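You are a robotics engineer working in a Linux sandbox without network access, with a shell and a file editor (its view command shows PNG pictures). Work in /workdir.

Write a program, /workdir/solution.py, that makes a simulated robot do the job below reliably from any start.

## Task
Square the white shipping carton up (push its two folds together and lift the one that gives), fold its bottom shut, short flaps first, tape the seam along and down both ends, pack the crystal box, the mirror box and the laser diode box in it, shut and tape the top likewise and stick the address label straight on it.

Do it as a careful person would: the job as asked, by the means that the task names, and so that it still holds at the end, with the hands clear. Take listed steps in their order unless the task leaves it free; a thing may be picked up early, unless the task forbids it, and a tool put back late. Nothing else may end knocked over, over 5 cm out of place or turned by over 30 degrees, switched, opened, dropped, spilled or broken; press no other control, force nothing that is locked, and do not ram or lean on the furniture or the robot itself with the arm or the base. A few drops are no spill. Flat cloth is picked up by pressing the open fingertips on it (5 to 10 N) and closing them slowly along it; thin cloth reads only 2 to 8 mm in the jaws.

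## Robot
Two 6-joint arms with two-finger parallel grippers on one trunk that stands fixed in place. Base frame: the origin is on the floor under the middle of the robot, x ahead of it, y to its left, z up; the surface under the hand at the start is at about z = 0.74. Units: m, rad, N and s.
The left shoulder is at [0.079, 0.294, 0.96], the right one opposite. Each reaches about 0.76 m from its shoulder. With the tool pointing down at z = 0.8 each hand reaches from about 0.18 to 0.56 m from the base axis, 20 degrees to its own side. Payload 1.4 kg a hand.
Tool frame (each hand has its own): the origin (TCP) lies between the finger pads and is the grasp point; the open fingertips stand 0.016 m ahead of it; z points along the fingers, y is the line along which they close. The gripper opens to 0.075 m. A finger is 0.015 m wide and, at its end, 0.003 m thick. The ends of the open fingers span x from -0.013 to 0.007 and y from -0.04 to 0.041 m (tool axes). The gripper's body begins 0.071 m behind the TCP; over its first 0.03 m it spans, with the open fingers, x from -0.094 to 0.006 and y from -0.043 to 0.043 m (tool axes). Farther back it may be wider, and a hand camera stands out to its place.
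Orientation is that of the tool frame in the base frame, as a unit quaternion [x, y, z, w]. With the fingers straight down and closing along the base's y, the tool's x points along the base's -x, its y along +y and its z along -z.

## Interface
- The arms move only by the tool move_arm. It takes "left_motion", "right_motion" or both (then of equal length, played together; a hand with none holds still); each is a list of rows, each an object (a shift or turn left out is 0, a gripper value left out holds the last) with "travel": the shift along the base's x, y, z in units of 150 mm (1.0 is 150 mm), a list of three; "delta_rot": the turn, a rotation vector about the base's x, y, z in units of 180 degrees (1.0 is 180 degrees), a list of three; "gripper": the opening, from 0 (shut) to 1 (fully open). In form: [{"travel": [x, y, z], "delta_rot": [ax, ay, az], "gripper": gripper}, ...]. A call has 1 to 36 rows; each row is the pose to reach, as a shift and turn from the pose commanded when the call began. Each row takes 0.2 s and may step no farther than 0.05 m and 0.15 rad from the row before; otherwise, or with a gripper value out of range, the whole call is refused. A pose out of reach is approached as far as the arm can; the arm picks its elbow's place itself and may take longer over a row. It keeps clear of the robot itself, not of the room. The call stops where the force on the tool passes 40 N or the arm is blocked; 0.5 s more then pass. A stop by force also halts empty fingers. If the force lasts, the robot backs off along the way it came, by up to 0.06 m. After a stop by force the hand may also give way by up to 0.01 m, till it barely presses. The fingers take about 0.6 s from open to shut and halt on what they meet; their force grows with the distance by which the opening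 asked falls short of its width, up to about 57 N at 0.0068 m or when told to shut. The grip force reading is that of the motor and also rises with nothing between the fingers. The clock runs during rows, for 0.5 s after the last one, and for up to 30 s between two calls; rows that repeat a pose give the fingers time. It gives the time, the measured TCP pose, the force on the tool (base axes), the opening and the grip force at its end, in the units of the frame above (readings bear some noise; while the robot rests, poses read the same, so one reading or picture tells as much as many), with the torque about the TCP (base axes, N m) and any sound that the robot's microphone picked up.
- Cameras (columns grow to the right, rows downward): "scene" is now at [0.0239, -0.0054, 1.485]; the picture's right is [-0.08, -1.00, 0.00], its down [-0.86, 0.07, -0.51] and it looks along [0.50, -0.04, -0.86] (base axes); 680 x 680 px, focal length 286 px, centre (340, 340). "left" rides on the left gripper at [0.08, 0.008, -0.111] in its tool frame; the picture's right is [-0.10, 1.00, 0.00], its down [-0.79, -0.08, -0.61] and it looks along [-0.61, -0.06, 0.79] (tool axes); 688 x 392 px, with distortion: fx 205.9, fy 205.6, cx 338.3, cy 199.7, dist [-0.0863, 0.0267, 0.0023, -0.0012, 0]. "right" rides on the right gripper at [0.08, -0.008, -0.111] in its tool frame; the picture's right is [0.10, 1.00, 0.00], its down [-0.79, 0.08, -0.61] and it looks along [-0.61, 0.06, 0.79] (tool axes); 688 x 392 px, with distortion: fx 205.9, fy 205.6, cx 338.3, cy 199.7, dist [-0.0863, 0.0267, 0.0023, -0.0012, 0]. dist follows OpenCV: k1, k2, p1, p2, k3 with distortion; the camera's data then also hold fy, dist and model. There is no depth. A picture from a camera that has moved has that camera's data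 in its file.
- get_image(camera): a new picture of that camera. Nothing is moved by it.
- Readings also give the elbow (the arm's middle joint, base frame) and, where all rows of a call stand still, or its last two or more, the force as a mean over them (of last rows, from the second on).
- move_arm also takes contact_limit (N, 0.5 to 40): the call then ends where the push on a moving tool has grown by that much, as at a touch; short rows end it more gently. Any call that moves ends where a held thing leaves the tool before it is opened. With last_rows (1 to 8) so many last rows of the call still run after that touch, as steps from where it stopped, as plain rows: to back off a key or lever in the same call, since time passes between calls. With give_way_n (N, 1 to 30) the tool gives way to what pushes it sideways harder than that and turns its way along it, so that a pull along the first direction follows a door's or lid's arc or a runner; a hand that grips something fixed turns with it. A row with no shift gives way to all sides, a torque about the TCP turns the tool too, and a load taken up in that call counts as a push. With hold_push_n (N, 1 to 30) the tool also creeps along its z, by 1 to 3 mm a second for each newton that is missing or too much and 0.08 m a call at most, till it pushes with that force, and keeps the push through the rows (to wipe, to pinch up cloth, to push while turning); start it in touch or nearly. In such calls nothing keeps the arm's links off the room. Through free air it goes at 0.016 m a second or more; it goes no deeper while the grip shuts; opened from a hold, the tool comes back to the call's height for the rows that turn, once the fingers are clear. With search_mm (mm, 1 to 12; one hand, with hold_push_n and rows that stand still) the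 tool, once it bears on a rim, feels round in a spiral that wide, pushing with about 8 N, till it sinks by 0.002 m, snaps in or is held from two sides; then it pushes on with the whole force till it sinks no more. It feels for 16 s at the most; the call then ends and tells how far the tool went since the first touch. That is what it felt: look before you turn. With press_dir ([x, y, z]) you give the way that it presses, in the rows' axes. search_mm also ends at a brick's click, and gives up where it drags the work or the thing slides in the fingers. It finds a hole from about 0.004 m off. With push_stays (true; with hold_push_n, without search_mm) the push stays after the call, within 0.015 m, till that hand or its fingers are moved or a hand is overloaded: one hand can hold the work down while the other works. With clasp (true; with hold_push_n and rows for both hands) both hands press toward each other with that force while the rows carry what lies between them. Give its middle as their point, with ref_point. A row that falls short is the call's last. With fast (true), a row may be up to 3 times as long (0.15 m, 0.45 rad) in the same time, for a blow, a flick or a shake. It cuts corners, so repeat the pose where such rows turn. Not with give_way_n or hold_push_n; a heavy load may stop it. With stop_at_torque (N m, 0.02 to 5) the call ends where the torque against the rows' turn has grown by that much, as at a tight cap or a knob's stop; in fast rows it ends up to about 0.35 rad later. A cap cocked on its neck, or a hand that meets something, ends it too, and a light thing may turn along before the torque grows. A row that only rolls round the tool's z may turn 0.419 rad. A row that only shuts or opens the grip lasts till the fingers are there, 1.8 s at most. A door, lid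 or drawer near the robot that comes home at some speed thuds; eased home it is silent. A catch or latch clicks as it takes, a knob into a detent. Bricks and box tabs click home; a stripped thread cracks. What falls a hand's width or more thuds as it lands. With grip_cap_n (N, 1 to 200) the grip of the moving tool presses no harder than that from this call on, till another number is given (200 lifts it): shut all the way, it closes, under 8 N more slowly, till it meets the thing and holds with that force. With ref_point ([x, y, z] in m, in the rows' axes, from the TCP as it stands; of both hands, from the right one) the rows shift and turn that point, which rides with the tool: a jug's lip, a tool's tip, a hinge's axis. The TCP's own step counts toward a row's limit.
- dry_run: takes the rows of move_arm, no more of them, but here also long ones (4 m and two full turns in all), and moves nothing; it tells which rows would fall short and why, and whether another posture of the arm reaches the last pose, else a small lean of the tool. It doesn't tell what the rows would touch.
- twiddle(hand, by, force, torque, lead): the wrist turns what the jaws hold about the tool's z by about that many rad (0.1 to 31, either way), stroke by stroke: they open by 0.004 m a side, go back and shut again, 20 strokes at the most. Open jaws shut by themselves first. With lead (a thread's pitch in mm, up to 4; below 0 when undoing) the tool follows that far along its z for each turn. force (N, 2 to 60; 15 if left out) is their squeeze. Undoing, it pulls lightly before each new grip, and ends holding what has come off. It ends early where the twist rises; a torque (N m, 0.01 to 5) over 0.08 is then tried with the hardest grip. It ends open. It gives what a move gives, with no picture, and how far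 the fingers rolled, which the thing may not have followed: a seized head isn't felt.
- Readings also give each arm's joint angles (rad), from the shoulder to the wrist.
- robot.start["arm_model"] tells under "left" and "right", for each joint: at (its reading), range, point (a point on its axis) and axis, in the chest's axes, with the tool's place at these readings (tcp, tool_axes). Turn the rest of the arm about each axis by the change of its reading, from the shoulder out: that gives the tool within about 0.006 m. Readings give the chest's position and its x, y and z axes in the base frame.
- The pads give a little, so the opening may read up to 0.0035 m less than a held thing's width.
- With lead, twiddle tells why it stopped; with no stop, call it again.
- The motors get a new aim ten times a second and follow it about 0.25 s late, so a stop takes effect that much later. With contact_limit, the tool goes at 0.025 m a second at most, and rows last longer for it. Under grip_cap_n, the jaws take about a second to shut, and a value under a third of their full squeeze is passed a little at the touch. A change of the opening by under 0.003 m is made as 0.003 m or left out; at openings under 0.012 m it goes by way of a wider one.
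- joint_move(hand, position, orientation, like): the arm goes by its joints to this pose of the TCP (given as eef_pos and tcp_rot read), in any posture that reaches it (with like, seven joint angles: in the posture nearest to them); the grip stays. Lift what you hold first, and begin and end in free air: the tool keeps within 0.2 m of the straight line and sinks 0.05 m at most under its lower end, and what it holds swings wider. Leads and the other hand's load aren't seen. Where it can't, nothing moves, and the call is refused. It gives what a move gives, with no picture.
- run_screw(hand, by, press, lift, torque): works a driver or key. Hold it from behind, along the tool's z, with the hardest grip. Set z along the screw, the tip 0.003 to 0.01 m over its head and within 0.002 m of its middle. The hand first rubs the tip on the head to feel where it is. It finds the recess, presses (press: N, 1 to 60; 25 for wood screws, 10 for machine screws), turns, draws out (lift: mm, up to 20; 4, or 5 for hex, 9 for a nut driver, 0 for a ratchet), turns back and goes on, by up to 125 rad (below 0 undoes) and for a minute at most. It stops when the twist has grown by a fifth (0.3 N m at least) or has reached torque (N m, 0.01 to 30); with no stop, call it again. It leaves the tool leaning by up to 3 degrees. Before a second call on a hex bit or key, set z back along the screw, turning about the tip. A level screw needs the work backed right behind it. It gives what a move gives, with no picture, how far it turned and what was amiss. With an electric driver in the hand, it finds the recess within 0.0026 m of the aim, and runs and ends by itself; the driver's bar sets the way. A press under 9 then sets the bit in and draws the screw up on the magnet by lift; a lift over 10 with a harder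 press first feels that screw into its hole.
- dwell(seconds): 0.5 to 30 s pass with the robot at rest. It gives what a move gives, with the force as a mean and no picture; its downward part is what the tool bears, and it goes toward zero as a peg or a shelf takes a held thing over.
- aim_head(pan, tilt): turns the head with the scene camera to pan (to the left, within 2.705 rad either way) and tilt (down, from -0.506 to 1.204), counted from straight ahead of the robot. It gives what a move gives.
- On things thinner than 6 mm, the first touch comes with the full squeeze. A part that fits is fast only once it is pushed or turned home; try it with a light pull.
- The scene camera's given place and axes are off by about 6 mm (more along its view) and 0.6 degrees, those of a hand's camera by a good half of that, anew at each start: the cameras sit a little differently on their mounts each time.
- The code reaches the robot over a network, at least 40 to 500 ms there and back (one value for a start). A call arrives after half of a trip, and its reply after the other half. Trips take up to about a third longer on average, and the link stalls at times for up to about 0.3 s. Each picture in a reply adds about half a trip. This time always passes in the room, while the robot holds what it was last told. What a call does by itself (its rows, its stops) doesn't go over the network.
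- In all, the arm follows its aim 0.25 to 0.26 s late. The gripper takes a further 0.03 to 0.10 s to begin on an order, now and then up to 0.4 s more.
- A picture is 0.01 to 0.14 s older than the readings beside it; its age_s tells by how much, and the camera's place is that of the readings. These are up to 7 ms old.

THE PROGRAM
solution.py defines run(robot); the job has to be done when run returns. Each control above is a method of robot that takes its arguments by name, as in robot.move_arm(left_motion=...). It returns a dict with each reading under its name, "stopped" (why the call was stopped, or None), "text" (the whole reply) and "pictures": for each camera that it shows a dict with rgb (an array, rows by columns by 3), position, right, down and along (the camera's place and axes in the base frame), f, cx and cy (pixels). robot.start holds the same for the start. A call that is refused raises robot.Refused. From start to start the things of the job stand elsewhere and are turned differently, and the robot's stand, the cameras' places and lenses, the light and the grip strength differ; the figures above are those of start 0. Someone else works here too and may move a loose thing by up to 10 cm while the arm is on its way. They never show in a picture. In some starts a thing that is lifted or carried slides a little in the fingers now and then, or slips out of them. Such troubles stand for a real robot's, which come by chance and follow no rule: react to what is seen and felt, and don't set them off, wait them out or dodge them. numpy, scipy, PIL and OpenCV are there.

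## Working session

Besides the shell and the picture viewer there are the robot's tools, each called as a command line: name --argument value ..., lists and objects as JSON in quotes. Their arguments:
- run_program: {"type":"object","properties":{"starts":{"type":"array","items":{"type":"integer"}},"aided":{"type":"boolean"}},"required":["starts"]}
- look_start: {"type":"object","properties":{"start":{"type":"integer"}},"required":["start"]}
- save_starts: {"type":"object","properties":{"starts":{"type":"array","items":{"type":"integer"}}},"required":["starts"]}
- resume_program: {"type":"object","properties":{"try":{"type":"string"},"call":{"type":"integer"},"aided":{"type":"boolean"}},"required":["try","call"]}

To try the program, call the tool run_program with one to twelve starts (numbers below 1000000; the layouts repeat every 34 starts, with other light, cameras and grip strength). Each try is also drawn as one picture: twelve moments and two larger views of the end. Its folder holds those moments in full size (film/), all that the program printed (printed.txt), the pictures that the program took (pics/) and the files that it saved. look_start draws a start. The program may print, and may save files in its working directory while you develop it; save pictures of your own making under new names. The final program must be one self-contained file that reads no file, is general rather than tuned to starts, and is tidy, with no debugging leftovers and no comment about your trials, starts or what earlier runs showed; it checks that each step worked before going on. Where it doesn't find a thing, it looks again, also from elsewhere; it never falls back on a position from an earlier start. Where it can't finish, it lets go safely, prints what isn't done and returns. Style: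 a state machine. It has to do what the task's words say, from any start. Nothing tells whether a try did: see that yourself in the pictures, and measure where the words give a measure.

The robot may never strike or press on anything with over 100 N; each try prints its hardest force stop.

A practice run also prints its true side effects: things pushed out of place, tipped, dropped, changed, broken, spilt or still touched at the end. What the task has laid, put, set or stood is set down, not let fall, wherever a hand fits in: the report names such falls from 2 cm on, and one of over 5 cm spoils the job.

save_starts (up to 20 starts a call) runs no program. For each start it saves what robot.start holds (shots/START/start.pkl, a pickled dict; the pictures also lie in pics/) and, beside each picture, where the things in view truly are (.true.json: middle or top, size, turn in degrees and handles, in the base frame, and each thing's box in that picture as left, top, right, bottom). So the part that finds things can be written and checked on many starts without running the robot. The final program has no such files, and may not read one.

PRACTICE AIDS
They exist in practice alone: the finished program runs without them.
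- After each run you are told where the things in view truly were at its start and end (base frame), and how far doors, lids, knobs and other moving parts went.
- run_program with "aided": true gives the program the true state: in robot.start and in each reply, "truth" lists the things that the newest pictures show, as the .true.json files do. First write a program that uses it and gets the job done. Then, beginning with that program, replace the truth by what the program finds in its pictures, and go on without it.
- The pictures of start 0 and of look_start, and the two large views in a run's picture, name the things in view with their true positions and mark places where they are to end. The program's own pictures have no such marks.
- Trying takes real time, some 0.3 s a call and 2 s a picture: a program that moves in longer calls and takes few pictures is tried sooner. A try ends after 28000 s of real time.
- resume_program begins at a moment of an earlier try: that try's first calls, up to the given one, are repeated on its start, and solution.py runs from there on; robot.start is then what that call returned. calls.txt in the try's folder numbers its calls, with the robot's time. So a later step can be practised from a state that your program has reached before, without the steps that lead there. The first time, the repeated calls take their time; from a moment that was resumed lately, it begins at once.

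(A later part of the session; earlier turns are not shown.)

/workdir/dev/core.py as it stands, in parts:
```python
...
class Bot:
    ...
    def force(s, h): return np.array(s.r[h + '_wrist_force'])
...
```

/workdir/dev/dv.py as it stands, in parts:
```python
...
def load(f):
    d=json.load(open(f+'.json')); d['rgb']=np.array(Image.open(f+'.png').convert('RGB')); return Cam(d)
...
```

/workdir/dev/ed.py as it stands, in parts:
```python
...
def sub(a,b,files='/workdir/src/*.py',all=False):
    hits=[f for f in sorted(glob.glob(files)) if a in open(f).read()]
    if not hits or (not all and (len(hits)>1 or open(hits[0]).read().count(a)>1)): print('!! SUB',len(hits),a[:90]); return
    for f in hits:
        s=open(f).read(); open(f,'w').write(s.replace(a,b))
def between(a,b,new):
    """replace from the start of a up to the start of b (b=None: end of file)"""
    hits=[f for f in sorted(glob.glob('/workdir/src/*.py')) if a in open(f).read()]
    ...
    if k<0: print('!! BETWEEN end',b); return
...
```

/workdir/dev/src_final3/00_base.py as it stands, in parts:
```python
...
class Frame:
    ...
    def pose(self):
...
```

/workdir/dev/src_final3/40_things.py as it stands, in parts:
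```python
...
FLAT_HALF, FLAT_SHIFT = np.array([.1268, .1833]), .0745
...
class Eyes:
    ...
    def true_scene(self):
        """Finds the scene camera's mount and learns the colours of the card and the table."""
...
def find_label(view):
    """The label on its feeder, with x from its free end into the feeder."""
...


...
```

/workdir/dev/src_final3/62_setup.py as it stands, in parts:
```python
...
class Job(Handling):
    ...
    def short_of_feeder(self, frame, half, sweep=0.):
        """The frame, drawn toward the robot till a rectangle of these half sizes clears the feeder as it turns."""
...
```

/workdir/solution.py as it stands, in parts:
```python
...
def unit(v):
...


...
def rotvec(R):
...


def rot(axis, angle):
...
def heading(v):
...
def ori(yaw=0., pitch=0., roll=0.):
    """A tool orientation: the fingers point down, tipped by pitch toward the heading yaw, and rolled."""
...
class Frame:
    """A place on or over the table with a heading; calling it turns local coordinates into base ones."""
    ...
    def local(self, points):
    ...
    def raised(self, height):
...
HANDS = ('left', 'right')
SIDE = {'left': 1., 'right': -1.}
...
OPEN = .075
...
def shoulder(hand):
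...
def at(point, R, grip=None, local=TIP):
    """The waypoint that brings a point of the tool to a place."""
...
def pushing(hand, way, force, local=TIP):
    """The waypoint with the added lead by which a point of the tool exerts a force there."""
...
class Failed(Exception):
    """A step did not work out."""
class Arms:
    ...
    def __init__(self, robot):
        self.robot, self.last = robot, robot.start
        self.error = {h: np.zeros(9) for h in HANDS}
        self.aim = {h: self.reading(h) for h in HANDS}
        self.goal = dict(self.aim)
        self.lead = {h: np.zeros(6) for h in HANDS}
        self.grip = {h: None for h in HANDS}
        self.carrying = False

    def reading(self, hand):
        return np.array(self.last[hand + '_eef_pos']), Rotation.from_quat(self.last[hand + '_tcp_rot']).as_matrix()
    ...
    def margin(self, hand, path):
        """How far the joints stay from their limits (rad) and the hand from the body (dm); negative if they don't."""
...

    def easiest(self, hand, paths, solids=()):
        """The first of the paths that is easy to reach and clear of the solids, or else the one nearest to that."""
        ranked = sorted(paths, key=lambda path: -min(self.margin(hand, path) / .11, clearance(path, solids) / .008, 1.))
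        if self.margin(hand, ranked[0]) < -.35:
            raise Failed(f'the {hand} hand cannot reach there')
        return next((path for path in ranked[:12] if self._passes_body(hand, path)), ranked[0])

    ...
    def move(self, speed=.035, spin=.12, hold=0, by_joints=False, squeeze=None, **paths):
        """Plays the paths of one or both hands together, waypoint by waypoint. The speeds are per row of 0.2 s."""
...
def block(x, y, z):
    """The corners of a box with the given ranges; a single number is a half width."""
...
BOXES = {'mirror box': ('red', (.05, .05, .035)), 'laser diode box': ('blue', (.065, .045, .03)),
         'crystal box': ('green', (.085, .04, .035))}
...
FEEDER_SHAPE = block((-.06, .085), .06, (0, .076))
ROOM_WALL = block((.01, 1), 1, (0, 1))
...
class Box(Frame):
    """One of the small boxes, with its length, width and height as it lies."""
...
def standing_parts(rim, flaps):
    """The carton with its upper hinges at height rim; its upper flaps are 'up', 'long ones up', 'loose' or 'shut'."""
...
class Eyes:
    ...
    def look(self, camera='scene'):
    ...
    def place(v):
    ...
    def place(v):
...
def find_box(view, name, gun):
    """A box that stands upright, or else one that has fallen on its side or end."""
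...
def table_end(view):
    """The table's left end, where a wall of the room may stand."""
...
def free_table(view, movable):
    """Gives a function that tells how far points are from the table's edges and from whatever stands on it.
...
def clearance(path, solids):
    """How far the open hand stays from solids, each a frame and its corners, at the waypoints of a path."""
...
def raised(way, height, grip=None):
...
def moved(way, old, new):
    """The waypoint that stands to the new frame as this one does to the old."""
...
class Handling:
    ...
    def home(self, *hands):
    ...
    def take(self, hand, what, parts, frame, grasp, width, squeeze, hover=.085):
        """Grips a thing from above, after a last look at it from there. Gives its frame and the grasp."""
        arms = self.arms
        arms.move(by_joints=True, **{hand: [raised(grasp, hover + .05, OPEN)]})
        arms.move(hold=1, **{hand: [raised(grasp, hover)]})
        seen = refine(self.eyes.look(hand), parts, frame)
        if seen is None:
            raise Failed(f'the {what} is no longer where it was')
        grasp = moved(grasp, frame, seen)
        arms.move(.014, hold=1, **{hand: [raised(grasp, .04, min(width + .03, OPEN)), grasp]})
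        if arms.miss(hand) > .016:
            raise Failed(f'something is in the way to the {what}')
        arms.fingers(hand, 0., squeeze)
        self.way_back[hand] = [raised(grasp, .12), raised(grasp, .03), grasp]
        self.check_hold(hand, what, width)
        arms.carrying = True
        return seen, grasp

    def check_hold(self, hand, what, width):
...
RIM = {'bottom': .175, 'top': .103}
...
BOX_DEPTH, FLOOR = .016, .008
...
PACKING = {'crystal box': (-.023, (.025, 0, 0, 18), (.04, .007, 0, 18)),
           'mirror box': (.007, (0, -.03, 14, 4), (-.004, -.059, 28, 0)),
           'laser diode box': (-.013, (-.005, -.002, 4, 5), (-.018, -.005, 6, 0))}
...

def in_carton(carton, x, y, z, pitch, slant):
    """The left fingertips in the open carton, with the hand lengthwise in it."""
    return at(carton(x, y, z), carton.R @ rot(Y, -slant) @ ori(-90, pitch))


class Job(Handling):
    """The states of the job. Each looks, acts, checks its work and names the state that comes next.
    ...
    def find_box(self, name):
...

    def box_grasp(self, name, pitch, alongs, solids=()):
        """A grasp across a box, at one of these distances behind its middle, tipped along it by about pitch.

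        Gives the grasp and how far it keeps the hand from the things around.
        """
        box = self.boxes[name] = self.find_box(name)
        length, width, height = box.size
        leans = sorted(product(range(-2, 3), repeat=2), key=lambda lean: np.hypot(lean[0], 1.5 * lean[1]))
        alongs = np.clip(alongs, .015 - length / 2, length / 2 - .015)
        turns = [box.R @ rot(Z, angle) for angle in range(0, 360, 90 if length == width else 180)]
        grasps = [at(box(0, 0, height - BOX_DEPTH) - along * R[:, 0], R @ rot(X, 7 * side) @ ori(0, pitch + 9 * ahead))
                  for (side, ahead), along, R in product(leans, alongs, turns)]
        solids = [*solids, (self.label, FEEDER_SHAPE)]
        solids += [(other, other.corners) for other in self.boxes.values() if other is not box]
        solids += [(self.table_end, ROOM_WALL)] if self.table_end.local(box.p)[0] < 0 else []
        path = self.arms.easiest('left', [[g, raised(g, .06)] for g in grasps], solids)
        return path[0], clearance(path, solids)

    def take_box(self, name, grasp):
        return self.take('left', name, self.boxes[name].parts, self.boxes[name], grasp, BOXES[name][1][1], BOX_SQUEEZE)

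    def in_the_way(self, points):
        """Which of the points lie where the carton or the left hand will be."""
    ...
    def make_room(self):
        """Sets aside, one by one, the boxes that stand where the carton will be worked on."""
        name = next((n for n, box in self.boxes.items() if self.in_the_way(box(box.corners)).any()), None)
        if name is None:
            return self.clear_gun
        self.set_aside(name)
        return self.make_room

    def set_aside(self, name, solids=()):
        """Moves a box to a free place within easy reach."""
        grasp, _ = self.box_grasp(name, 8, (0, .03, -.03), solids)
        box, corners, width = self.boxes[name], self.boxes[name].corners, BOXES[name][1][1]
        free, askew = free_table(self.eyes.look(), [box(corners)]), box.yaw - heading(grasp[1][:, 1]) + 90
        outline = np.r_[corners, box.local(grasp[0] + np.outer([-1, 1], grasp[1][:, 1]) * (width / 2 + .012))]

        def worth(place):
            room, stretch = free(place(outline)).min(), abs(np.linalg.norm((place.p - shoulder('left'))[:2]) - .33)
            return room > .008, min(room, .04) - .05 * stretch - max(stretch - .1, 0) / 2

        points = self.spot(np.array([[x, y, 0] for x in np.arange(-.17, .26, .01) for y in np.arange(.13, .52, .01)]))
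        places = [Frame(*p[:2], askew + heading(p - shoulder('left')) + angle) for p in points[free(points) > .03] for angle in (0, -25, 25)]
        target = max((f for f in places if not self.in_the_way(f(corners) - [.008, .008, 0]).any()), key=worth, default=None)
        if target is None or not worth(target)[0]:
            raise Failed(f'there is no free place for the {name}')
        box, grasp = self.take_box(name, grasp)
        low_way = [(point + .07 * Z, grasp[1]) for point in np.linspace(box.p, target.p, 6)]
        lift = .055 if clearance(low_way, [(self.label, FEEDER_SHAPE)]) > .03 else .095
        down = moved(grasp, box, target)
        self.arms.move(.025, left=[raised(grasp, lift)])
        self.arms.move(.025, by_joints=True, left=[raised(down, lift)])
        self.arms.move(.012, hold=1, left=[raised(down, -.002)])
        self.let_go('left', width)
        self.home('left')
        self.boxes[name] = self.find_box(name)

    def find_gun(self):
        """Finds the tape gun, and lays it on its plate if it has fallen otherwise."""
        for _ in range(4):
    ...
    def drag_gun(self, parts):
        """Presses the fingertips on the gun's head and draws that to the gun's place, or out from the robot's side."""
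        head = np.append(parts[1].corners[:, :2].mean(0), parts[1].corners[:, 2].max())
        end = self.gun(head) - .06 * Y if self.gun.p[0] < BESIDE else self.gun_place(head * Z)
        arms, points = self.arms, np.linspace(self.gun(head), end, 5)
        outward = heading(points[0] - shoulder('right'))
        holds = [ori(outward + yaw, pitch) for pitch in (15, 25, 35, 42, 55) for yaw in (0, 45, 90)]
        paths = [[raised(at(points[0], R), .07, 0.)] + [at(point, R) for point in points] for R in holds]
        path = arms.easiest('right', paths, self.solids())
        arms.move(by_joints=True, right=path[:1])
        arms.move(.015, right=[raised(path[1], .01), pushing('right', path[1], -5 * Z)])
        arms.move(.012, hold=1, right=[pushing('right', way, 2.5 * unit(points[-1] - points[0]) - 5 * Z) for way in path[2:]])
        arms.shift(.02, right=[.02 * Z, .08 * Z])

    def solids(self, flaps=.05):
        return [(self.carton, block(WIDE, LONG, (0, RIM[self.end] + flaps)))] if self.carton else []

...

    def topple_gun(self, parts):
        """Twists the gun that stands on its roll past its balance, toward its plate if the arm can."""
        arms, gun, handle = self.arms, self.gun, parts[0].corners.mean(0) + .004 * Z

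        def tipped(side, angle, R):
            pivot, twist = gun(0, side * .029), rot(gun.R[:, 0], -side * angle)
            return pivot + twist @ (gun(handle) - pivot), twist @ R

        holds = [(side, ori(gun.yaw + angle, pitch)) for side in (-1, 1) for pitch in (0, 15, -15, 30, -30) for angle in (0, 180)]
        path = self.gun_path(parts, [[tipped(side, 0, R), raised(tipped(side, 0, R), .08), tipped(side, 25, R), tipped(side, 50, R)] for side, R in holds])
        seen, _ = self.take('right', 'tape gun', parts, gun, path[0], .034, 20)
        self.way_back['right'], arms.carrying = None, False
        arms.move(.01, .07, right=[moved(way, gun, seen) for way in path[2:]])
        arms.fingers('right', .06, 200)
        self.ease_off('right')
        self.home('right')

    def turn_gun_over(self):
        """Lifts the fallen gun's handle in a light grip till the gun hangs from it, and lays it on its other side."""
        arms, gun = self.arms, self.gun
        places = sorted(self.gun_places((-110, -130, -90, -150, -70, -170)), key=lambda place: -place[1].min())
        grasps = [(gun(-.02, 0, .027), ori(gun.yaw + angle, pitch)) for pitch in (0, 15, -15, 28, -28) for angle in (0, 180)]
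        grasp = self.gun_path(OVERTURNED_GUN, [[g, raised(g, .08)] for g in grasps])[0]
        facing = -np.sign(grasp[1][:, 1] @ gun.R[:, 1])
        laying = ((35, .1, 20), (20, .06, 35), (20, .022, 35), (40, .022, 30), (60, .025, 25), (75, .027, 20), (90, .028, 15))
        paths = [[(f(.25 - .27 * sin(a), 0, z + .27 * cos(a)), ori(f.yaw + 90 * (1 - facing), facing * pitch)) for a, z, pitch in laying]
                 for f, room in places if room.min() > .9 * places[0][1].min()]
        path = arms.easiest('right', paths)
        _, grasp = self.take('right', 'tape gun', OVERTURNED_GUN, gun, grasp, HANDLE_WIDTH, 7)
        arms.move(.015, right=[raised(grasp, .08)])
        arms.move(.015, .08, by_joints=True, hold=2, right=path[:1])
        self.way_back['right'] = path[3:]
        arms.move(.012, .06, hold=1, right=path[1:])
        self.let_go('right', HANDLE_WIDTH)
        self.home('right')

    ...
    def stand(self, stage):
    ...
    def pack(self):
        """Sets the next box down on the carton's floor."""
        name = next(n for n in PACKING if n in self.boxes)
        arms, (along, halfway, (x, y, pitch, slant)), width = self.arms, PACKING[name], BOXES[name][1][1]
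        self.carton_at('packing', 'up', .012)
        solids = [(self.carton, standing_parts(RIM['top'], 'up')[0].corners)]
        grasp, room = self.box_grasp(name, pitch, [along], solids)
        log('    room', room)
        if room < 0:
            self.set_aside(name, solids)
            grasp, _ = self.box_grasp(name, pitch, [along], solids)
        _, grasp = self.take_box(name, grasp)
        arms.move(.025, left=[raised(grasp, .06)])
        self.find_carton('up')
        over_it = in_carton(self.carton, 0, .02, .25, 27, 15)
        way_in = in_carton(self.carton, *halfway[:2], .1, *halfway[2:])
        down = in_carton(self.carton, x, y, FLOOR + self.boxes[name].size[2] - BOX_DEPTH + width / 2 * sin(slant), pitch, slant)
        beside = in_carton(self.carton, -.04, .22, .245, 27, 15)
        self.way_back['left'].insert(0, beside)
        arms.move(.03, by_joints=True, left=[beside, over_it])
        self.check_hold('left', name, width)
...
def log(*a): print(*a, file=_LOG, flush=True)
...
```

```bash
cd /workdir; sed -n '/class Eyes/,$p' src/*.py | head -50; ls runs/174_start237/ ; cat runs/174_start237/pics/565_scene.json | head -c 600; for f in runs/1[5-7]*/log.txt; do grep -H "  room" $f | awk '{printf "%s %.3f; ", $1, $3}' | sed 's/log.txt://g; s/runs\///g' | awk '{print $1, $2, $4, $6, $8}'; done | grep . | head -60
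```

```text
class Eyes:
    """Takes pictures. The scene camera is trued on the robot's own platform, and the hands on what that camera sees."""

    def __init__(self, robot, arms):
        self.robot, self.arms, self.shades = robot, arms, {}
        self.mount = {camera: np.zeros(6) for camera in ('scene', *HANDS)}

    def look(self, camera='scene'):
        shot = self.robot.get_image(camera=camera)['pictures'][camera]
        p, R = camera_pose(shot, self.mount[camera])
        if camera in HANDS:
            p, R = carry(p, R, self.arms.reading(camera), self.arms.pose(camera))
        view = View(shot, p, R)
        return view.sort_colours(*self.shades[camera]) if self.shades else view

    def true_hand(self, hand, lookouts, landmarks):
        """Finds the arm's error and its camera's mount from how landmarks and fingers look from several poses."""
        cases, views = [], []
        for way in lookouts:
            self.arms.move(by_joints=True, hold=1, **{hand: [(*way, OPEN)]})
            view, (p, R) = self.look(hand), self.arms.reading(hand)

            def room(v, view=view, said=(p, R), q=joints(hand, p, R)):
                place, axes = tool_pose(hand, q + v[:6])
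                return view.as_from(*carry(*camera_pose(view.shot, v[9:]), said, (place + v[6:9], axes)))

            views.append(view)
            cases += [(view, landmarks, room), (view, [Part(p + finger @ R.T, 'dark', 'not dark') for finger in FINGERS],
                                                lambda v, view=view: view.as_from(*camera_pose(view.shot, v[9:])))]
        self.shades[hand] = learn_shades(views)
        for view in views:
            view.sort_colours(*self.shades[hand])
        values, share = fit(cases, np.zeros(15), np.repeat([.015, .07, .015, .004, .005], 3), (30, 18, 12, 8, 5, 3, 2.5))
        log('    trued', hand, share, self.shades[hand], self.shades['scene'])
        if share < .22:
            raise Failed(f"the {hand} hand's pictures don't agree with the scene camera's")
        self.arms.error[hand], self.mount[hand] = values[:9], values[9:]
        self.arms.slacken(hand)

    def true_scene(self):
        """Finds the scene camera's mount and learns the colours of the card and the table."""
        self.shades = {}
        view = self.look()
        mount, share = fit([(view, [Part(PLATFORM, 'any', 'any')], lambda v: view.as_from(*camera_pose(view.shot, v)))],
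                           np.zeros(6), [.006, .006, .012, .01, .01, .01], (12, 6, 3, 2.5))
        if share > .45:
            self.mount['scene'], view = mount, View(view.shot, *camera_pose(view.shot, mount))
        self.shades = dict.fromkeys(self.mount, learn_shades([view]))


calls.txt
film
film.png
pics
printed.txt
solution.py
{"position": [0.0186, -0.013, 1.4811], "right": [-0.198, -0.9802, 0.0], "down": [-0.8729, 0.1764, -0.455], "along": [0.446, -0.0901, -0.8905], "f": 277.5, "cx": 340.0, "cy": 340.0, "age_s": 0.023}150_start138/ 0.021; 0.018; 0.002; 
150_start171/ 0.031; 0.019; 0.015; 
150_start174/ 0.008; 0.027; 0.041; 
150_start177/ 0.012; 0.032; 0.051; 
150_start180/ 0.033; 0.021; 0.039; 
152_start181/ 0.044; 0.014; 0.036; 
152_start182/ 0.012; 0.048; 0.058; 
152_start183/ 0.015; 0.011; 0.009; 0.046;
152_start184/ 0.031; 0.057; 0.010; 
152_start186/ 0.012; 0.042; 0.014; 0.060;
152_start187/ 0.021; 0.050; 0.112; 
153_start188/ 0.029; 0.033; 0.024; 
153_start189/ 0.024; 0.049; 0.026; 
153_start190/ 0.030; 0.048; 0.013; 
153_start191/ 0.038; 0.009; 0.024; 0.014;
153_start192/ 0.011; 0.029; 0.011; 
153_start193/ 0.042; 0.009; 0.089; 
154_start194/ 0.024; 0.013; 0.064; 0.041;
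154_start195/ 0.009; 0.024; 0.022; 0.051;
154_start196/ 0.027; 0.057; 0.034; 
154_start197/ 0.018; 0.038; 0.013; 
154_start198/ 0.043; 0.033; 0.106; 
154_start199/ 0.038; 0.014; 0.052; 
158_start200/ 0.024; 0.044; 0.050; 
158_start201/ 0.045; 0.025;  
158_start202/ 0.013; 0.026; 0.052; 
158_start203/ -0.008; 0.023; 0.046; 
158_start204/ 0.004; 0.008; 0.060; 0.057;
158_start205/ 0.031; 0.026; 0.017; 0.020;
161_start201/ 0.013; 0.012;  
162_start207/ 0.012; 0.021; 0.080; 0.081;
162_start208/ 0.009; 0.022; 0.041; 
162_start209/ 0.009; 0.024; 0.027; 
162_start210/ 0.014; 0.015; 0.048; 
162_start211/ 0.013; 0.032; 0.051; 
166_start206/ 0.016; 0.021; -0.000; 
166_start212/ 0.043; 0.044; 0.023; 
166_start213/ 0.020; 0.017; 0.047; 
166_start214/ 0.030; 0.023; 0.040; 
166_start215/ 0.044; 0.014; 0.036; 
166_start216/ 0.020; 0.044; 0.042; 
168_start220/ 0.019; 0.049; 0.011; 
```

```bash
cd /workdir; cat dev/ed.py; python3 - <<'E'
import sys; sys.path.insert(0,'dev')
from ed import *
sub("""        self.grip = {h: None for h in HANDS}
        self.carrying = False
""","""        self.grip = {h: None for h in HANDS}
        self.failed_grasps = {h: [] for h in HANDS}
        self.carrying = False
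""")
sub('''    def easiest(self, hand, paths, solids=()):
        """The first of the paths that is easy to reach and clear of the solids, or else the one nearest to that."""
        ranked = sorted(paths, key=lambda path: -min(self.margin(hand, path) / .11, clearance(path, solids) / .008, 1.))
''','''    def ease(self, hand, path, solids=()):
        """1 for a path well within reach and clear of the solids, 0 for one barely so; less if it has failed twice."""
        failures = sum(np.linalg.norm(p - path[0][0]) < .025 and np.linalg.norm(rotvec(R @ path[0][1].T)) < .3
                       for p, R, *_ in self.failed_grasps[hand])
        return min(self.margin(hand, path) / .11, clearance(path, solids) / .008, 1.) - failures // 2

    def easiest(self, hand, paths, solids=()):
        """The first of the paths that is easy, or else the one nearest to that."""
        ranked = sorted(paths, key=lambda path: -self.ease(hand, path, solids))
''')
sub('''        arms = self.arms
        arms.move(by_joints=True, **{hand: [raised(grasp, hover + .05, OPEN)]})
''','''        arms = self.arms
        arms.failed_grasps[hand].append(grasp)
        arms.move(by_joints=True, **{hand: [raised(grasp, hover + .05, OPEN)]})
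''')
sub('''        arms.carrying = True
        return seen, grasp
''','''        arms.carrying, arms.failed_grasps[hand] = True, []
        return seen, grasp

    def stroke(self, hand, start, end, force, solids):
        """Brings the shut fingertips down at one point and draws them to another, pressing down with the force."""
        arms, outward, along = self.arms, heading(start - shoulder(hand)), unit(end - start)
        holds = [ori(outward - SIDE[hand] * yaw, pitch) for pitch in (15, 25, 35, 42, 55) for yaw in (0, 45, 90)]
        paths = [[raised(at(start, R), .07, 0.)] + [at(point, R) for point in np.linspace(start, end, 5)] for R in holds]
        path = arms.easiest(hand, paths, solids)
        arms.move(by_joints=True, **{hand: path[:1]})
        arms.move(.015, **{hand: [raised(path[1], .01), pushing(hand, path[1], -force * Z)]})
        arms.move(.012, hold=1, **{hand: [pushing(hand, way, force * (along / 2 - Z)) for way in path[2:]]})
        arms.shift(.02, **{hand: [.02 * Z, .08 * Z]})
        self.home(hand)
''')
between("    def box_grasp(self, name, pitch","    def take_box(",'''    def around(self, name, box, carton):
        """The solids that the hand has to keep clear of at a box."""
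        solids = [(self.label, FEEDER_SHAPE)] + [(b, b.corners) for other, b in self.boxes.items() if other != name]
        solids += [(carton, standing_parts(RIM['top'], 'up')[0].corners)] if carton else []
        return solids + ([(self.table_end, ROOM_WALL)] if self.table_end.local(box.p)[0] < 0 else [])

    def box_grasp(self, name, pitch, alongs):
        """The easiest of a box's grasps. Where none is within reach, drags the box nearer."""
        box = self.boxes[name] = self.find_box(name)
        paths, solids = box_grasps(box, pitch, alongs), self.around(name, box, self.carton)
        if max(self.arms.margin('left', path) for path in paths) > -.25:
            return self.arms.easiest('left', paths, solids)[0]
        free, inward = free_table(self.eyes.look(), [box(box.corners)]), unit((shoulder('left') - box.p) * [1, 1, 0])
        shifts = [far * rot(Z, angle) @ inward for far in (.08, .05, .03) for angle in (0, 25, -25, 50, -50)]
        shift = max(shifts, key=lambda s: min(free(box(box.corners) + np.linspace([s / 2], [s], 3)).min(), .006))
        top = box(0, 0, box.size[2])
        self.stroke('left', top, top + shift, 3, solids)
        raise Failed(f'the {name} had to be dragged within reach')

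    def packing_ease(self, name, box, carton):
        """How easily a box that stands so can be taken the way it is packed."""
        along, _, (_, _, pitch, _) = PACKING[name]
        solids = self.around(name, box, carton)
        return max(self.arms.ease('left', path, solids) for path in box_grasps(box, pitch, [along]))

''')
between("        self.set_aside(name)\n        return self.make_room","        box, grasp = self.take_box(name, grasp)\n        low_way",'''        if not self.set_aside(name):
            raise Failed(f'there is no free place for the {name}')
        return self.make_room

    def free_place(self, name, grasp, least_ease):
        """The best free place for a box so grasped, from which it is at least so easy to pack; or None."""
        box, (colour, (_, width, _)) = self.boxes[name], BOXES[name]
        free, askew = free_table(self.eyes.look(), [box(box.corners)]), box.yaw - heading(grasp[1][:, 1]) + 90
        outline = np.r_[box.corners, box.local(grasp[0] + np.outer([-1, 1], grasp[1][:, 1]) * (width / 2 + .012))]

        def worth(place):
            stretch = abs(np.linalg.norm((place.p - shoulder('left'))[:2]) - .33)
            return min(free(place(outline)).min(), .04) - .05 * stretch - max(stretch - .1, 0) / 2

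        def ease(place):
            packing = self.packing_ease(name, Box(place, colour, box.size), self.carton or self.stand('packing'))
            return min(packing, self.arms.ease('left', [moved(grasp, box, place)]))

        points = self.spot(np.array([[x, y, 0] for x in np.arange(-.17, .26, .01) for y in np.arange(.13, .52, .01)]))
        places = [Frame(*p[:2], askew + heading(p - shoulder('left')) + angle)
                  for p in points[free(points) > .03] for angle in (0, -25, 25)]
        places = sorted((f for f in places if free(f(outline)).min() > .008
                         and not self.in_the_way(f(box.corners) - [.008, .008, 0]).any()), key=worth, reverse=True)
        eases = {place: ease(place) for place in places[::1 + len(places) // 60]}
        return max((f for f in eases if eases[f] > least_ease), key=lambda f: worth(f) + .02 * eases[f], default=None)

    def set_aside(self, name, least_ease=-np.inf):
        """Moves a box to a free place, if there is one, and tells whether it did."""
        grasp, width = self.box_grasp(name, 8, (0, .03, -.03)), BOXES[name][1][1]
        target = self.free_place(name, grasp, least_ease)
        if target is None:
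            return False
''')
sub('''        self.home('left')
        self.boxes[name] = self.find_box(name)

    def find_gun''','''        self.home('left')
        self.boxes[name] = self.find_box(name)
        return True

    def find_gun''')
between("        arms, points = self.arms, np.linspace(self.gun(head), end, 5)","    def solids(self","""        self.stroke('right', self.gun(head), end, 5, self.solids())

""")
between("    def topple_gun(self, parts):","    def turn_gun_over(",'''    def topple_gun(self, parts):
        """Pushes the gun that stands on its roll over, onto its plate unless the table lacks room on that side."""
        gun, roll = self.gun, parts[1].corners.mean(0) * X
        free = free_table(self.eyes.look(), [gun(block((-.07, .25), .03, (0, .17)))])
        side = max((-Y, Y), key=lambda side: min(free(gun(roll + .09 * side))[0], .02))
        self.stroke('right', gun(roll - .08 * side + .095 * Z), gun(roll + .045 * side + .095 * Z), 0, self.solids())

''')
sub('''        solids = [(self.carton, standing_parts(RIM['top'], 'up')[0].corners)]
        grasp, room = self.box_grasp(name, pitch, [along], solids)
        log('    room', room)
        if room < 0:
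            self.set_aside(name, solids)
            grasp, _ = self.box_grasp(name, pitch, [along], solids)
        _, grasp = self.take_box(name, grasp)
''','''        ease = self.packing_ease(name, self.find_box(name), self.carton)
        log('    ease', ease)
        if ease < 0:
            self.set_aside(name, ease + .5)
        _, grasp = self.take_box(name, self.box_grasp(name, pitch, [along]))
''')
sub('''def in_carton(carton, x, y, z, pitch, slant):''','''def box_grasps(box, pitch, alongs):
    """Grasps across a box, each with its way up: at these distances behind its middle, and tipped by about pitch."""
    length, width, height = box.size
    leans = sorted(product(range(-2, 3), repeat=2), key=lambda lean: np.hypot(lean[0], 1.5 * lean[1]))
    alongs = np.clip(alongs, .015 - length / 2, length / 2 - .015)
    turns = [box.R @ rot(Z, angle) for angle in range(0, 360, 90 if length == width else 180)]
    grasps = [at(box(0, 0, height - BOX_DEPTH) - along * R[:, 0], R @ rot(X, 7 * side) @ ori(0, pitch + 9 * ahead))
              for (side, ahead), along, R in product(leans, alongs, turns)]
    return [[grasp, raised(grasp, .06)] for grasp in grasps]


def in_carton(carton, x, y, z, pitch, slant):''')
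E
python3 dev/build.py final; python3 dev/unused.py; awk 'length>120' solution.py; diff <(cat dev/final_3.py) solution.py | grep '^>' | head -150; cat dev/build.py
```

```text
import glob
def sub(a,b,files='/workdir/src/*.py',all=False):
    hits=[f for f in sorted(glob.glob(files)) if a in open(f).read()]
    if not hits or (not all and (len(hits)>1 or open(hits[0]).read().count(a)>1)): print('!! SUB',len(hits),a[:90]); return
    for f in hits:
        s=open(f).read(); open(f,'w').write(s.replace(a,b))
def between(a,b,new):
    """replace from the start of a up to the start of b (b=None: end of file)"""
    hits=[f for f in sorted(glob.glob('/workdir/src/*.py')) if a in open(f).read()]
    if len(hits)!=1: print('!! BETWEEN',len(hits),a[:90]); return
    s=open(hits[0]).read(); i=s.index(a); k=len(s) if b is None else s.find(b,i+1)
    if k<0: print('!! BETWEEN end',b); return
    open(hits[0],'w').write(s[:i]+new+s[k:])
unused run
undefined set()
>         self.failed_grasps = {h: [] for h in HANDS}
>     def ease(self, hand, path, solids=()):
>         """1 for a path well within reach and clear of the solids, 0 for one barely so; less if it has failed twice."""
>         failures = sum(np.linalg.norm(p - path[0][0]) < .025 and np.linalg.norm(rotvec(R @ path[0][1].T)) < .3
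>                        for p, R, *_ in self.failed_grasps[hand])
>         return min(self.margin(hand, path) / .11, clearance(path, solids) / .008, 1.) - failures // 2
> 
>         """The first of the paths that is easy, or else the one nearest to that."""
>         ranked = sorted(paths, key=lambda path: -self.ease(hand, path, solids))
>         arms.failed_grasps[hand].append(grasp)
>         arms.carrying, arms.failed_grasps[hand] = True, []
>     def stroke(self, hand, start, end, force, solids):
>         """Brings the shut fingertips down at one point and draws them to another, pressing down with the force."""
>         arms, outward, along = self.arms, heading(start - shoulder(hand)), unit(end - start)
>         holds = [ori(outward - SIDE[hand] * yaw, pitch) for pitch in (15, 25, 35, 42, 55) for yaw in (0, 45, 90)]
>         paths = [[raised(at(start, R), .07, 0.)] + [at(point, R) for point in np.linspace(start, end, 5)]
>                  for R in holds]
>         path = arms.easiest(hand, paths, solids)
>         arms.move(by_joints=True, **{hand: path[:1]})
>         arms.move(.015, **{hand: [raised(path[1], .01), pushing(hand, path[1], -force * Z)]})
>         arms.move(.012, hold=1, **{hand: [pushing(hand, way, force * (along / 2 - Z)) for way in path[2:]]})
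>         arms.shift(.02, **{hand: [.02 * Z, .08 * Z]})
>         self.home(hand)
> 
> def box_grasps(box, pitch, alongs):
>     """Grasps across a box, each with its way up: at these distances behind its middle, and tipped by about pitch."""
>     length, width, height = box.size
>     leans = sorted(product(range(-2, 3), repeat=2), key=lambda lean: np.hypot(lean[0], 1.5 * lean[1]))
>     alongs = np.clip(alongs, .015 - length / 2, length / 2 - .015)
>     turns = [box.R @ rot(Z, angle) for angle in range(0, 360, 90 if length == width else 180)]
>     grasps = [at(box(0, 0, height - BOX_DEPTH) - along * R[:, 0], R @ rot(X, 7 * side) @ ori(0, pitch + 9 * ahead))
>               for (side, ahead), along, R in product(leans, alongs, turns)]
>     return [[grasp, raised(grasp, .06)] for grasp in grasps]
> 
> 
>     def around(self, name, box, carton):
>         """The solids that the hand has to keep clear of at a box."""
>         solids = [(self.label, FEEDER_SHAPE)] + [(b, b.corners) for other, b in self.boxes.items() if other != name]
>         solids += [(carton, standing_parts(RIM['top'], 'up')[0].corners)] if carton else []
>         return solids + ([(self.table_end, ROOM_WALL)] if self.table_end.local(box.p)[0] < 0 else [])
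>     def box_grasp(self, name, pitch, alongs):
>         """The easiest of a box's grasps. Where none is within reach, drags the box nearer."""
>         paths, solids = box_grasps(box, pitch, alongs), self.around(name, box, self.carton)
>         if max(self.arms.margin('left', path) for path in paths) > -.25:
>             return self.arms.easiest('left', paths, solids)[0]
>         free, inward = free_table(self.eyes.look(), [box(box.corners)]), unit((shoulder('left') - box.p) * [1, 1, 0])
>         shifts = [far * rot(Z, angle) @ inward for far in (.08, .05, .03) for angle in (0, 25, -25, 50, -50)]
>         shift = max(shifts, key=lambda s: min(free(box(box.corners) + np.linspace([s / 2], [s], 3)).min(), .006))
>         top = box(0, 0, box.size[2])
>         self.stroke('left', top, top + shift, 3, solids)
>         raise Failed(f'the {name} had to be dragged within reach')
> 
>     def packing_ease(self, name, box, carton):
>         """How easily a box that stands so can be taken the way it is packed."""
>         along, _, (_, _, pitch, _) = PACKING[name]
>         solids = self.around(name, box, carton)
>         return max(self.arms.ease('left', path, solids) for path in box_grasps(box, pitch, [along]))
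>         if not self.set_aside(name):
>             raise Failed(f'there is no free place for the {name}')
>     def free_place(self, name, grasp, least_ease):
>         """The best free place for a box so grasped, from which it is at least so easy to pack; or None."""
>         box, (colour, (_, width, _)) = self.boxes[name], BOXES[name]
>         free, askew = free_table(self.eyes.look(), [box(box.corners)]), box.yaw - heading(grasp[1][:, 1]) + 90
>         outline = np.r_[box.corners, box.local(grasp[0] + np.outer([-1, 1], grasp[1][:, 1]) * (width / 2 + .012))]
>             stretch = abs(np.linalg.norm((place.p - shoulder('left'))[:2]) - .33)
>             return min(free(place(outline)).min(), .04) - .05 * stretch - max(stretch - .1, 0) / 2
> 
>         def ease(place):
>             packing = self.packing_ease(name, Box(place, colour, box.size), self.carton or self.stand('packing'))
>             return min(packing, self.arms.ease('left', [moved(grasp, box, place)]))
>         places = [Frame(*p[:2], askew + heading(p - shoulder('left')) + angle)
>                   for p in points[free(points) > .03] for angle in (0, -25, 25)]
>         places = sorted((f for f in places if free(f(outline)).min() > .008
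>                          and not self.in_the_way(f(box.corners) - [.008, .008, 0]).any()), key=worth, reverse=True)
>         eases = {place: ease(place) for place in places[::1 + len(places) // 60]}
>         return max((f for f in eases if eases[f] > least_ease), key=lambda f: worth(f) + .02 * eases[f], default=None)
> 
>     def set_aside(self, name, least_ease=-np.inf):
>         """Moves a box to a free place, if there is one, and tells whether it did."""
>         grasp, width = self.box_grasp(name, 8, (0, .03, -.03)), BOXES[name][1][1]
>         target = self.free_place(name, grasp, least_ease)
>         if target is None:
>             return False
>         return True
>         self.stroke('right', self.gun(head), end, 5, self.solids())
>         """Pushes the gun that stands on its roll over, onto its plate unless the table lacks room on that side."""
>         gun, roll = self.gun, parts[1].corners.mean(0) * X
>         free = free_table(self.eyes.look(), [gun(block((-.07, .25), .03, (0, .17)))])
>         side = max((-Y, Y), key=lambda side: min(free(gun(roll + .09 * side))[0], .02))
>         self.stroke('right', gun(roll - .08 * side + .095 * Z), gun(roll + .045 * side + .095 * Z), 0, self.solids())
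>         ease = self.packing_ease(name, self.find_box(name), self.carton)
>         if ease < 0:
>             self.set_aside(name, ease + .5)
>         _, grasp = self.take_box(name, self.box_grasp(name, pitch, [along]))
"""build.py [final] [stop=state,end,strips] [keep] [resume=RUN:state[:nth]]"""
import sys,glob,re,pickle,base64,py_compile
src=''.join(open(f).read() for f in sorted(glob.glob('/workdir/src/*.py'))); A=dict((a.split('=')+[''])[:2] for a in sys.argv[1:])
if 'final' not in A:
    states=sorted(set(re.findall(r'(?:return|else|state =) self\.(\w+)(?![\w(\[.])',src))&set(re.findall(r'def (\w+)\(self\):',src))|{'survey','spread_flaps'}); res=None
    stop=(A['stop'].split(',')+['bottom',0][len(A['stop'].split(','))-1:]) if 'stop' in A else None
    if stop: stop[2]=int(stop[2])
    if 'resume' in A:
        r=A['resume'].split(':'); d=glob.glob(f'/workdir/runs/{r[0]}')[0]; M=[m for m in pickle.load(open(d+'/memo.pkl','rb')) if m['state']==r[1]]; m=M[int(r[2]) if len(r)>2 else 0]; m['state']=A.get('as',m['state'])
        res=base64.b64encode(pickle.dumps(m)).decode(); print('resume',r[0],'call',m['call'])
    src+=f'\nSTATES={states}\nSTOP={stop}\nKEEP={"keep" in A}\nRESUME={res!r}\n'+open('/workdir/dev/harness.py').read()
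else:
    sys.path.insert(0,'/workdir/dev'); from fmt import fmt
    src=fmt(re.sub(r'(?m)^ +log\(.*\n','',src))
open('/workdir/solution.py','w').write(src); py_compile.compile('/workdir/solution.py',doraise=True)
```

```bash
cd /workdir; cat > dev/fp.py <<'E'
"""offline: what make_room would choose, old against new"""
import sys,pickle,json,glob,cv2,time,re; sys.path.insert(0,'/workdir'); sys.path.insert(0,'/workdir/dev')
import numpy as np, solution as S
from solution import *
class R:
    start=pickle.load(open('/workdir/shots/5000/start.pkl','rb')); pic=None
    def dry_run(s,**k): return {}
    def get_image(s,camera):
        d=json.load(open(s.pic[:-3]+'json')); d['rgb']=cv2.imread(s.pic)[...,::-1]; return {'pictures':{'scene':d}}
def job(m):
    J=Job(R()); un=lambda v: Frame(*v[1:]) if isinstance(v,tuple) and isinstance(v[0],str) else {n:Box(Frame(*b[1:4]),*(b[4:] or BOXES[n])) if n in BOXES else b for n,b in v.items()} if isinstance(v,dict) else v
    vars(J).update({k:un(v) for k,v in m['job'].items()}); vars(J.arms).update(m['arms']); vars(J.eyes).update(m['eyes']); return J
if __name__=='__main__':
  for d in sorted(sum([glob.glob('runs/'+a+'*') for a in sys.argv[1:]],[])):
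    try: M=pickle.load(open(d+'/memo.pkl','rb'))
    except Exception: continue
    MR=[m for m in M if m['state']=='make_room']; pics=sorted(glob.glob(d+'/pics/*scene.png'))
    if not MR: continue
    out=''
    for m,m1 in zip(MR,MR[1:]):
        J=job(m); J.robot.pic=next(p for p in pics if int(re.findall(r'/(\d+)_',p)[-1])>m['call']); J.find_box=lambda n:J.boxes[n]
        name=next((n for n,b in J.boxes.items() if J.in_the_way(b(b.corners)).any()),None)
        if not name: continue
        t=time.time(); g=J.box_grasp(name,8,(0,.03,-.03)); f=J.free_place(name,g,-np.inf); t=time.time()-t
        old=job(m1).boxes[name]; e=lambda b:round(J.packing_ease(name,Box(b,'red',old.size),J.stand('packing')),1)
        out+=f" {name[:3]} {old.p[:2].round(2)} {e(old)} -> {f and f.p[:2].round(2)} {f and e(f)} {t:.0f}s;"
    J=job(MR[-1]); print(d[5:],out,[round(J.packing_ease(n,b,J.stand('packing')),1) for n,b in J.boxes.items()])
E
python3 dev/fp.py 175_start237 153_ 154_ 158_ 162_ 166_ 2>&1 | sed 's/np.float64//g'
```

```text
Traceback (most recent call last):
  File "/workdir/dev/fp.py", line 21, in <module>
    J=job(m); J.robot.pic=next(p for p in pics if int(re.findall(r'/(\d+)_',p)[-1])>m['call']); J.find_box=lambda n:J.boxes[n]
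                          ~~~~^^^^^^^^^^^^^^^^^^^^^^^^^^^^^^^^^^^^^^^^^^^^^^^^^^^^^^^^^^^^^^^^
StopIteration
```

```bash
cd /workdir; ls runs/153_start188 runs/166_start212 runs/175_start237; ls runs/153_start188/pics runs/166_start212/pics runs/175_start237/pics| head -40; ls -d runs/*/pics | wc -l; df -h /workdir | tail -1
```

```text
runs/153_start188:
calls.txt
film.png
log.txt
memo.pkl
printed.txt
solution.py

runs/166_start212:
calls.txt
film.png
log.txt
memo.pkl
printed.txt
solution.py

runs/175_start237:
calls.txt
film
film.png
log.txt
memo.pkl
pics
printed.txt
solution.py
runs/175_start237/pics:
000_left.json
000_left.png
000_right.json
000_right.png
000_scene.json
000_scene.png
003_scene.json
003_scene.png
004_scene.json
004_scene.png
005_scene.json
005_scene.png
007_scene.json
007_scene.png
008_right.json
008_right.png
012_scene.json
012_scene.png
013_right.json
013_right.png
016_scene.json
016_scene.png
017_scene.json
017_scene.png
018_scene.json
018_scene.png
019_scene.json
019_scene.png
020_scene.json
020_scene.png
022_left.json
022_left.png
025_left.json
025_left.png
027_left.json
027_left.png
030_left.json
030_left.png
032_left.json
34
/dev/vda        252G  4.8G   77G   6% /ls: cannot access 'runs/153_start188/pics': No such file or directory
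ls: cannot access 'runs/166_start212/pics': No such file or directory
```

```bash
cd /workdir; cat > dev/fp2.py <<'E'
import sys; sys.path.insert(0,'/workdir/dev')
from fp import *
for d in sorted(sum([glob.glob('runs/'+a+'*') for a in sys.argv[1:]],[])):
    pics=sorted(glob.glob(d+'/pics/*scene.png'))
    if len(pics)<5: continue
    J=Job(R()); J.robot.pic=pics[1]; J.eyes.true_scene(); v=J.eyes.look(); J.gun=find_gun(v)[0]; J.label=find_label(v); J.table_end=table_end(v)
    J.boxes={n:find_box(v,n,J.gun) for n in BOXES}; J.spot=J.short_of_feeder(J.spot,(FLAT_HALF[0]+.012,.06)); J.find_box=lambda n:J.boxes[n]; out=''
    e=lambda n,b:round(float(J.packing_ease(n,b,J.stand('packing'))),1)
    for name,b in J.boxes.items():
        if J.in_the_way(b(b.corners)).any():
            t=time.time(); g=J.box_grasp(name,8,(0,.03,-.03)); f=J.free_place(name,g,-np.inf); t=time.time()-t
            out+=f" {name[:3]}->{f and f.p[:2].round(2)} {f and e(name,Box(f,'red',b.size))} {t:.0f}s;"
        else: out+=f" {name[:3]} {e(name,b)};"
    print(d[5:],out,flush=True)
E
python3 dev/fp2.py 171_ 172_ 173_ 174_ 2>&1
```

```text
171_start223  mir->[0.39 0.3 ] 1.0 4s; las 1.0; cry->[0.39 0.3 ] 1.0 2s;
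171_start224  mir->[0.39 0.34] 1.0 3s; las 1.0; cry 1.0;
171_start225  mir 1.0; las 1.0; cry 1.0;
171_start226  mir->[0.39 0.31] 1.0 3s; las 1.0; cry->[0.39 0.31] 1.0 2s;
171_start227  mir 1.0; las 1.0; cry 1.0;
171_start228  mir 1.0; las 1.0; cry 1.0;
172_start229  mir 1.0; las 1.0; cry->[0.43 0.18] 1.0 1s;
172_start230  mir 1.0; las->[0.38 0.33] 1.0 1s; cry 1.0;
172_start231  mir 1.0; las->[0.34 0.33] 1.0 1s; cry 1.0;
172_start232  mir 1.0; las->[0.45 0.35] 1.0 1s; cry 1.0;
172_start233  mir 1.0; las->[0.35 0.16] 1.0 2s; cry 1.0;
172_start234  mir 1.0; las->[0.33 0.33] 1.0 2s; cry 1.0;
173_start223  mir->[0.39 0.3 ] 1.0 4s; las 1.0; cry->[0.39 0.3 ] 1.0 2s;
173_start227  mir 1.0; las 1.0; cry 1.0;
173_start229  mir 1.0; las 1.0; cry->[0.43 0.16] 1.0 2s;
173_start234  mir 1.0; las->[0.33 0.33] 1.0 2s; cry 1.0;
174_start235  mir 1.0; las 0.9; cry 1.0;
174_start236  mir 1.0; las->[0.39 0.31] 1.0 2s; cry->[0.39 0.32] 1.0 2s;
Traceback (most recent call last):
  File "/workdir/dev/fp2.py", line 6, in <module>
    J=Job(R()); J.robot.pic=pics[1]; J.eyes.true_scene(); v=J.eyes.look(); J.gun=find_gun(v)[0]; J.label=find_label(v); J.table_end=table_end(v)
                                                                                 ~~~~~~~~~~~^^^
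TypeError: 'NoneType' object is not subscriptable
```

```bash
cd /workdir; sed -i 's/J.gun=find_gun(v)\[0\]/J.gun=(find_gun(v) or [Frame(0,-1,0)])[0]/' dev/fp2.py; python3 dev/fp2.py 174_start23[789] 174_start24 170_ 169_ 2>&1; python3 - <<'E'
import sys; sys.path.insert(0,'/workdir/dev')
from fp import *
M=pickle.load(open('runs/175_start237/memo.pkl','rb'))
print([(m['state'],m['call']) for m in M])
for m in M[1:5]: print({n:np.round(b[1:4],2).tolist() for n,b in m['job']['boxes'].items()})
J=job(M[-1]); J.robot.pic='runs/174_start237/pics/565_scene.png'; J.carton=J.stand('packing'); J.find_box=lambda n:J.boxes[n]
for n,b in J.boxes.items():
    e=J.packing_ease(n,b,J.carton); g=J.box_grasp(n,8,(0,.03,-.03)); f=J.free_place(n,g,-np.inf); print(n,b.pose.round(3),e,f and f.pose, f and J.packing_ease(n,Box(f,'red',b.size),J.carton))
E
grep -n "^5[3-6][0-9]" runs/174_start237/calls.txt | cut -c1-90 | head -40
```

```text
174_start237  mir->[0.46 0.11] 1.0 3s; las 1.0; cry->[0.53 0.08] 0.9 2s;
174_start238  mir->[0.39 0.3 ] 1.0 4s; las->[0.39 0.3 ] 1.0 2s; cry 0.4;
174_start239  mir 1.0; las->[0.44 0.34] 1.0 2s; cry 1.0;
174_start240  mir->[0.54 0.21] 1.0 3s; las->[0.54 0.21] 1.0 2s; cry->[0.48 0.1 ] 1.0 2s;
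174_start241  mir 1.0; las 1.0; cry 1.0;
174_start242  mir->[0.38 0.33] 1.0 3s; las 1.0; cry->[0.37 0.19] 1.0 2s;
[('survey', 0), ('make_room', 41), ('make_room', 55), ('make_room', 69), ('clear_gun', 69), ('clear_gun', 80), ('slide_flat', 89), ('slide_flat', 104), ('slide_flat', 119), ('slide_flat', 134), ('slide_flat', 149), ('square_up', 150), ('check_square', 165), ('slide_flat', 166), ('slide_flat', 180), ('slide_flat', 194), ('square_up', 195), ('check_square', 210), ('slide_flat', 211), ('slide_flat', 225), ('slide_flat', 239), ('square_up', 240), ('check_square', 258), ('stand_up', 260), ('check_standing', 273), ('fold_short_flaps', 274), ('fold_long_flaps', 296), ('tape', 346)]
{'mirror box': [0.41, 0.02, 53.05], 'laser diode box': [0.55, 0.16, 121.86], 'crystal box': [0.47, -0.04, 24.66]}
{'mirror box': [0.47, 0.1, 2.15], 'laser diode box': [0.55, 0.16, 121.86], 'crystal box': [0.47, -0.04, 24.66]}
{'mirror box': [0.47, 0.1, 2.15], 'laser diode box': [0.55, 0.16, 121.86], 'crystal box': [0.59, 0.25, 22.43]}
{'mirror box': [0.47, 0.1, 2.15], 'laser diode box': [0.55, 0.16, 121.86], 'crystal box': [0.59, 0.25, 22.43]}
mirror box [0.468 0.102 2.145] 1.0 [  0.486        0.115      -48.47397099] 1.0
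laser diode box [  0.55    0.163 121.859] 1.0 [5.56000000e-01 1.45000000e-01 1.87645975e+02] 1.0
crystal box [ 0.592  0.25  22.426] -1.0628899210959022 [0.636      0.095      5.40921451] -4.29994973588038
530:530 1038.8 s move_arm
531:531 1039.1 s get_image
532:532 1039.8 s get_image
533:533 1040.5 s get_image
534:534 1041.4 s get_image
535:535 1044.7 s move_arm
536:536 1046.1 s move_arm
537:537 1046.3 s get_image
538:538 1049.0 s move_arm
539:539 1052.3 s move_arm
540:540 1053.7 s move_arm
541:541 1056.4 s move_arm
542:542 1058.7 s move_arm
543:543 1060.3 s move_arm
544:544 1062.3 s move_arm
545:545 1065.3 s move_arm
546:546 1065.6 s get_image
547:547 1066.1 s get_image
548:548 1067.6 s move_arm
549:549 1068.8 s move_arm
550:550 1069.0 s get_image
551:551 1074.0 s move_arm
552:552 1074.3 s get_image
553:553 1076.8 s move_arm
554:554 1080.2 s move_arm
555:555 1080.5 s get_image
556:556 1081.1 s get_image
557:557 1081.7 s get_image
558:558 1083.3 s move_arm
559:559 1084.5 s move_arm
560:560 1084.8 s get_image
561:561 1089.7 s move_arm
562:562 1090.0 s get_image
563:563 1092.5 s move_arm
564:564 1095.9 s move_arm
565:565 1096.2 s get_image
566:566 1096.8 s get_image
567:567 1097.4 s get_image
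568:568 1099.0 s move_arm
569:569 1100.2 s move_arm
```

```bash
cd /workdir; mkdir -p runs/zz237; python3 - <<'E'
import sys; sys.path.insert(0,'/workdir/dev')
from fp import *
m=pickle.load(open('runs/175_start237/memo.pkl','rb'))[-1]; J=job(m)
m['job'].update(end='top',strips=0,carton=('F',*J.stand('packing').pose)); m['state']='pack'; m['call']=530
pickle.dump([m],open('runs/zz237/memo.pkl','wb'))
E
python3 dev/build.py resume=zz237:pack stop=fold_short_flaps,top; sed -n 520,531p runs/174_start237/calls.txt
```

```text
resume zz237 call 530
520 1014.1 s move_arm
521 1014.4 s get_image
522 1015.1 s get_image
523 1020.5 s move_arm
524 1022.3 s move_arm
525 1025.8 s move_arm
526 1028.8 s move_arm
527 1030.6 s move_arm
528 1032.6 s move_arm
529 1034.2 s move_arm
530 1038.8 s move_arm
531 1039.1 s get_image
```

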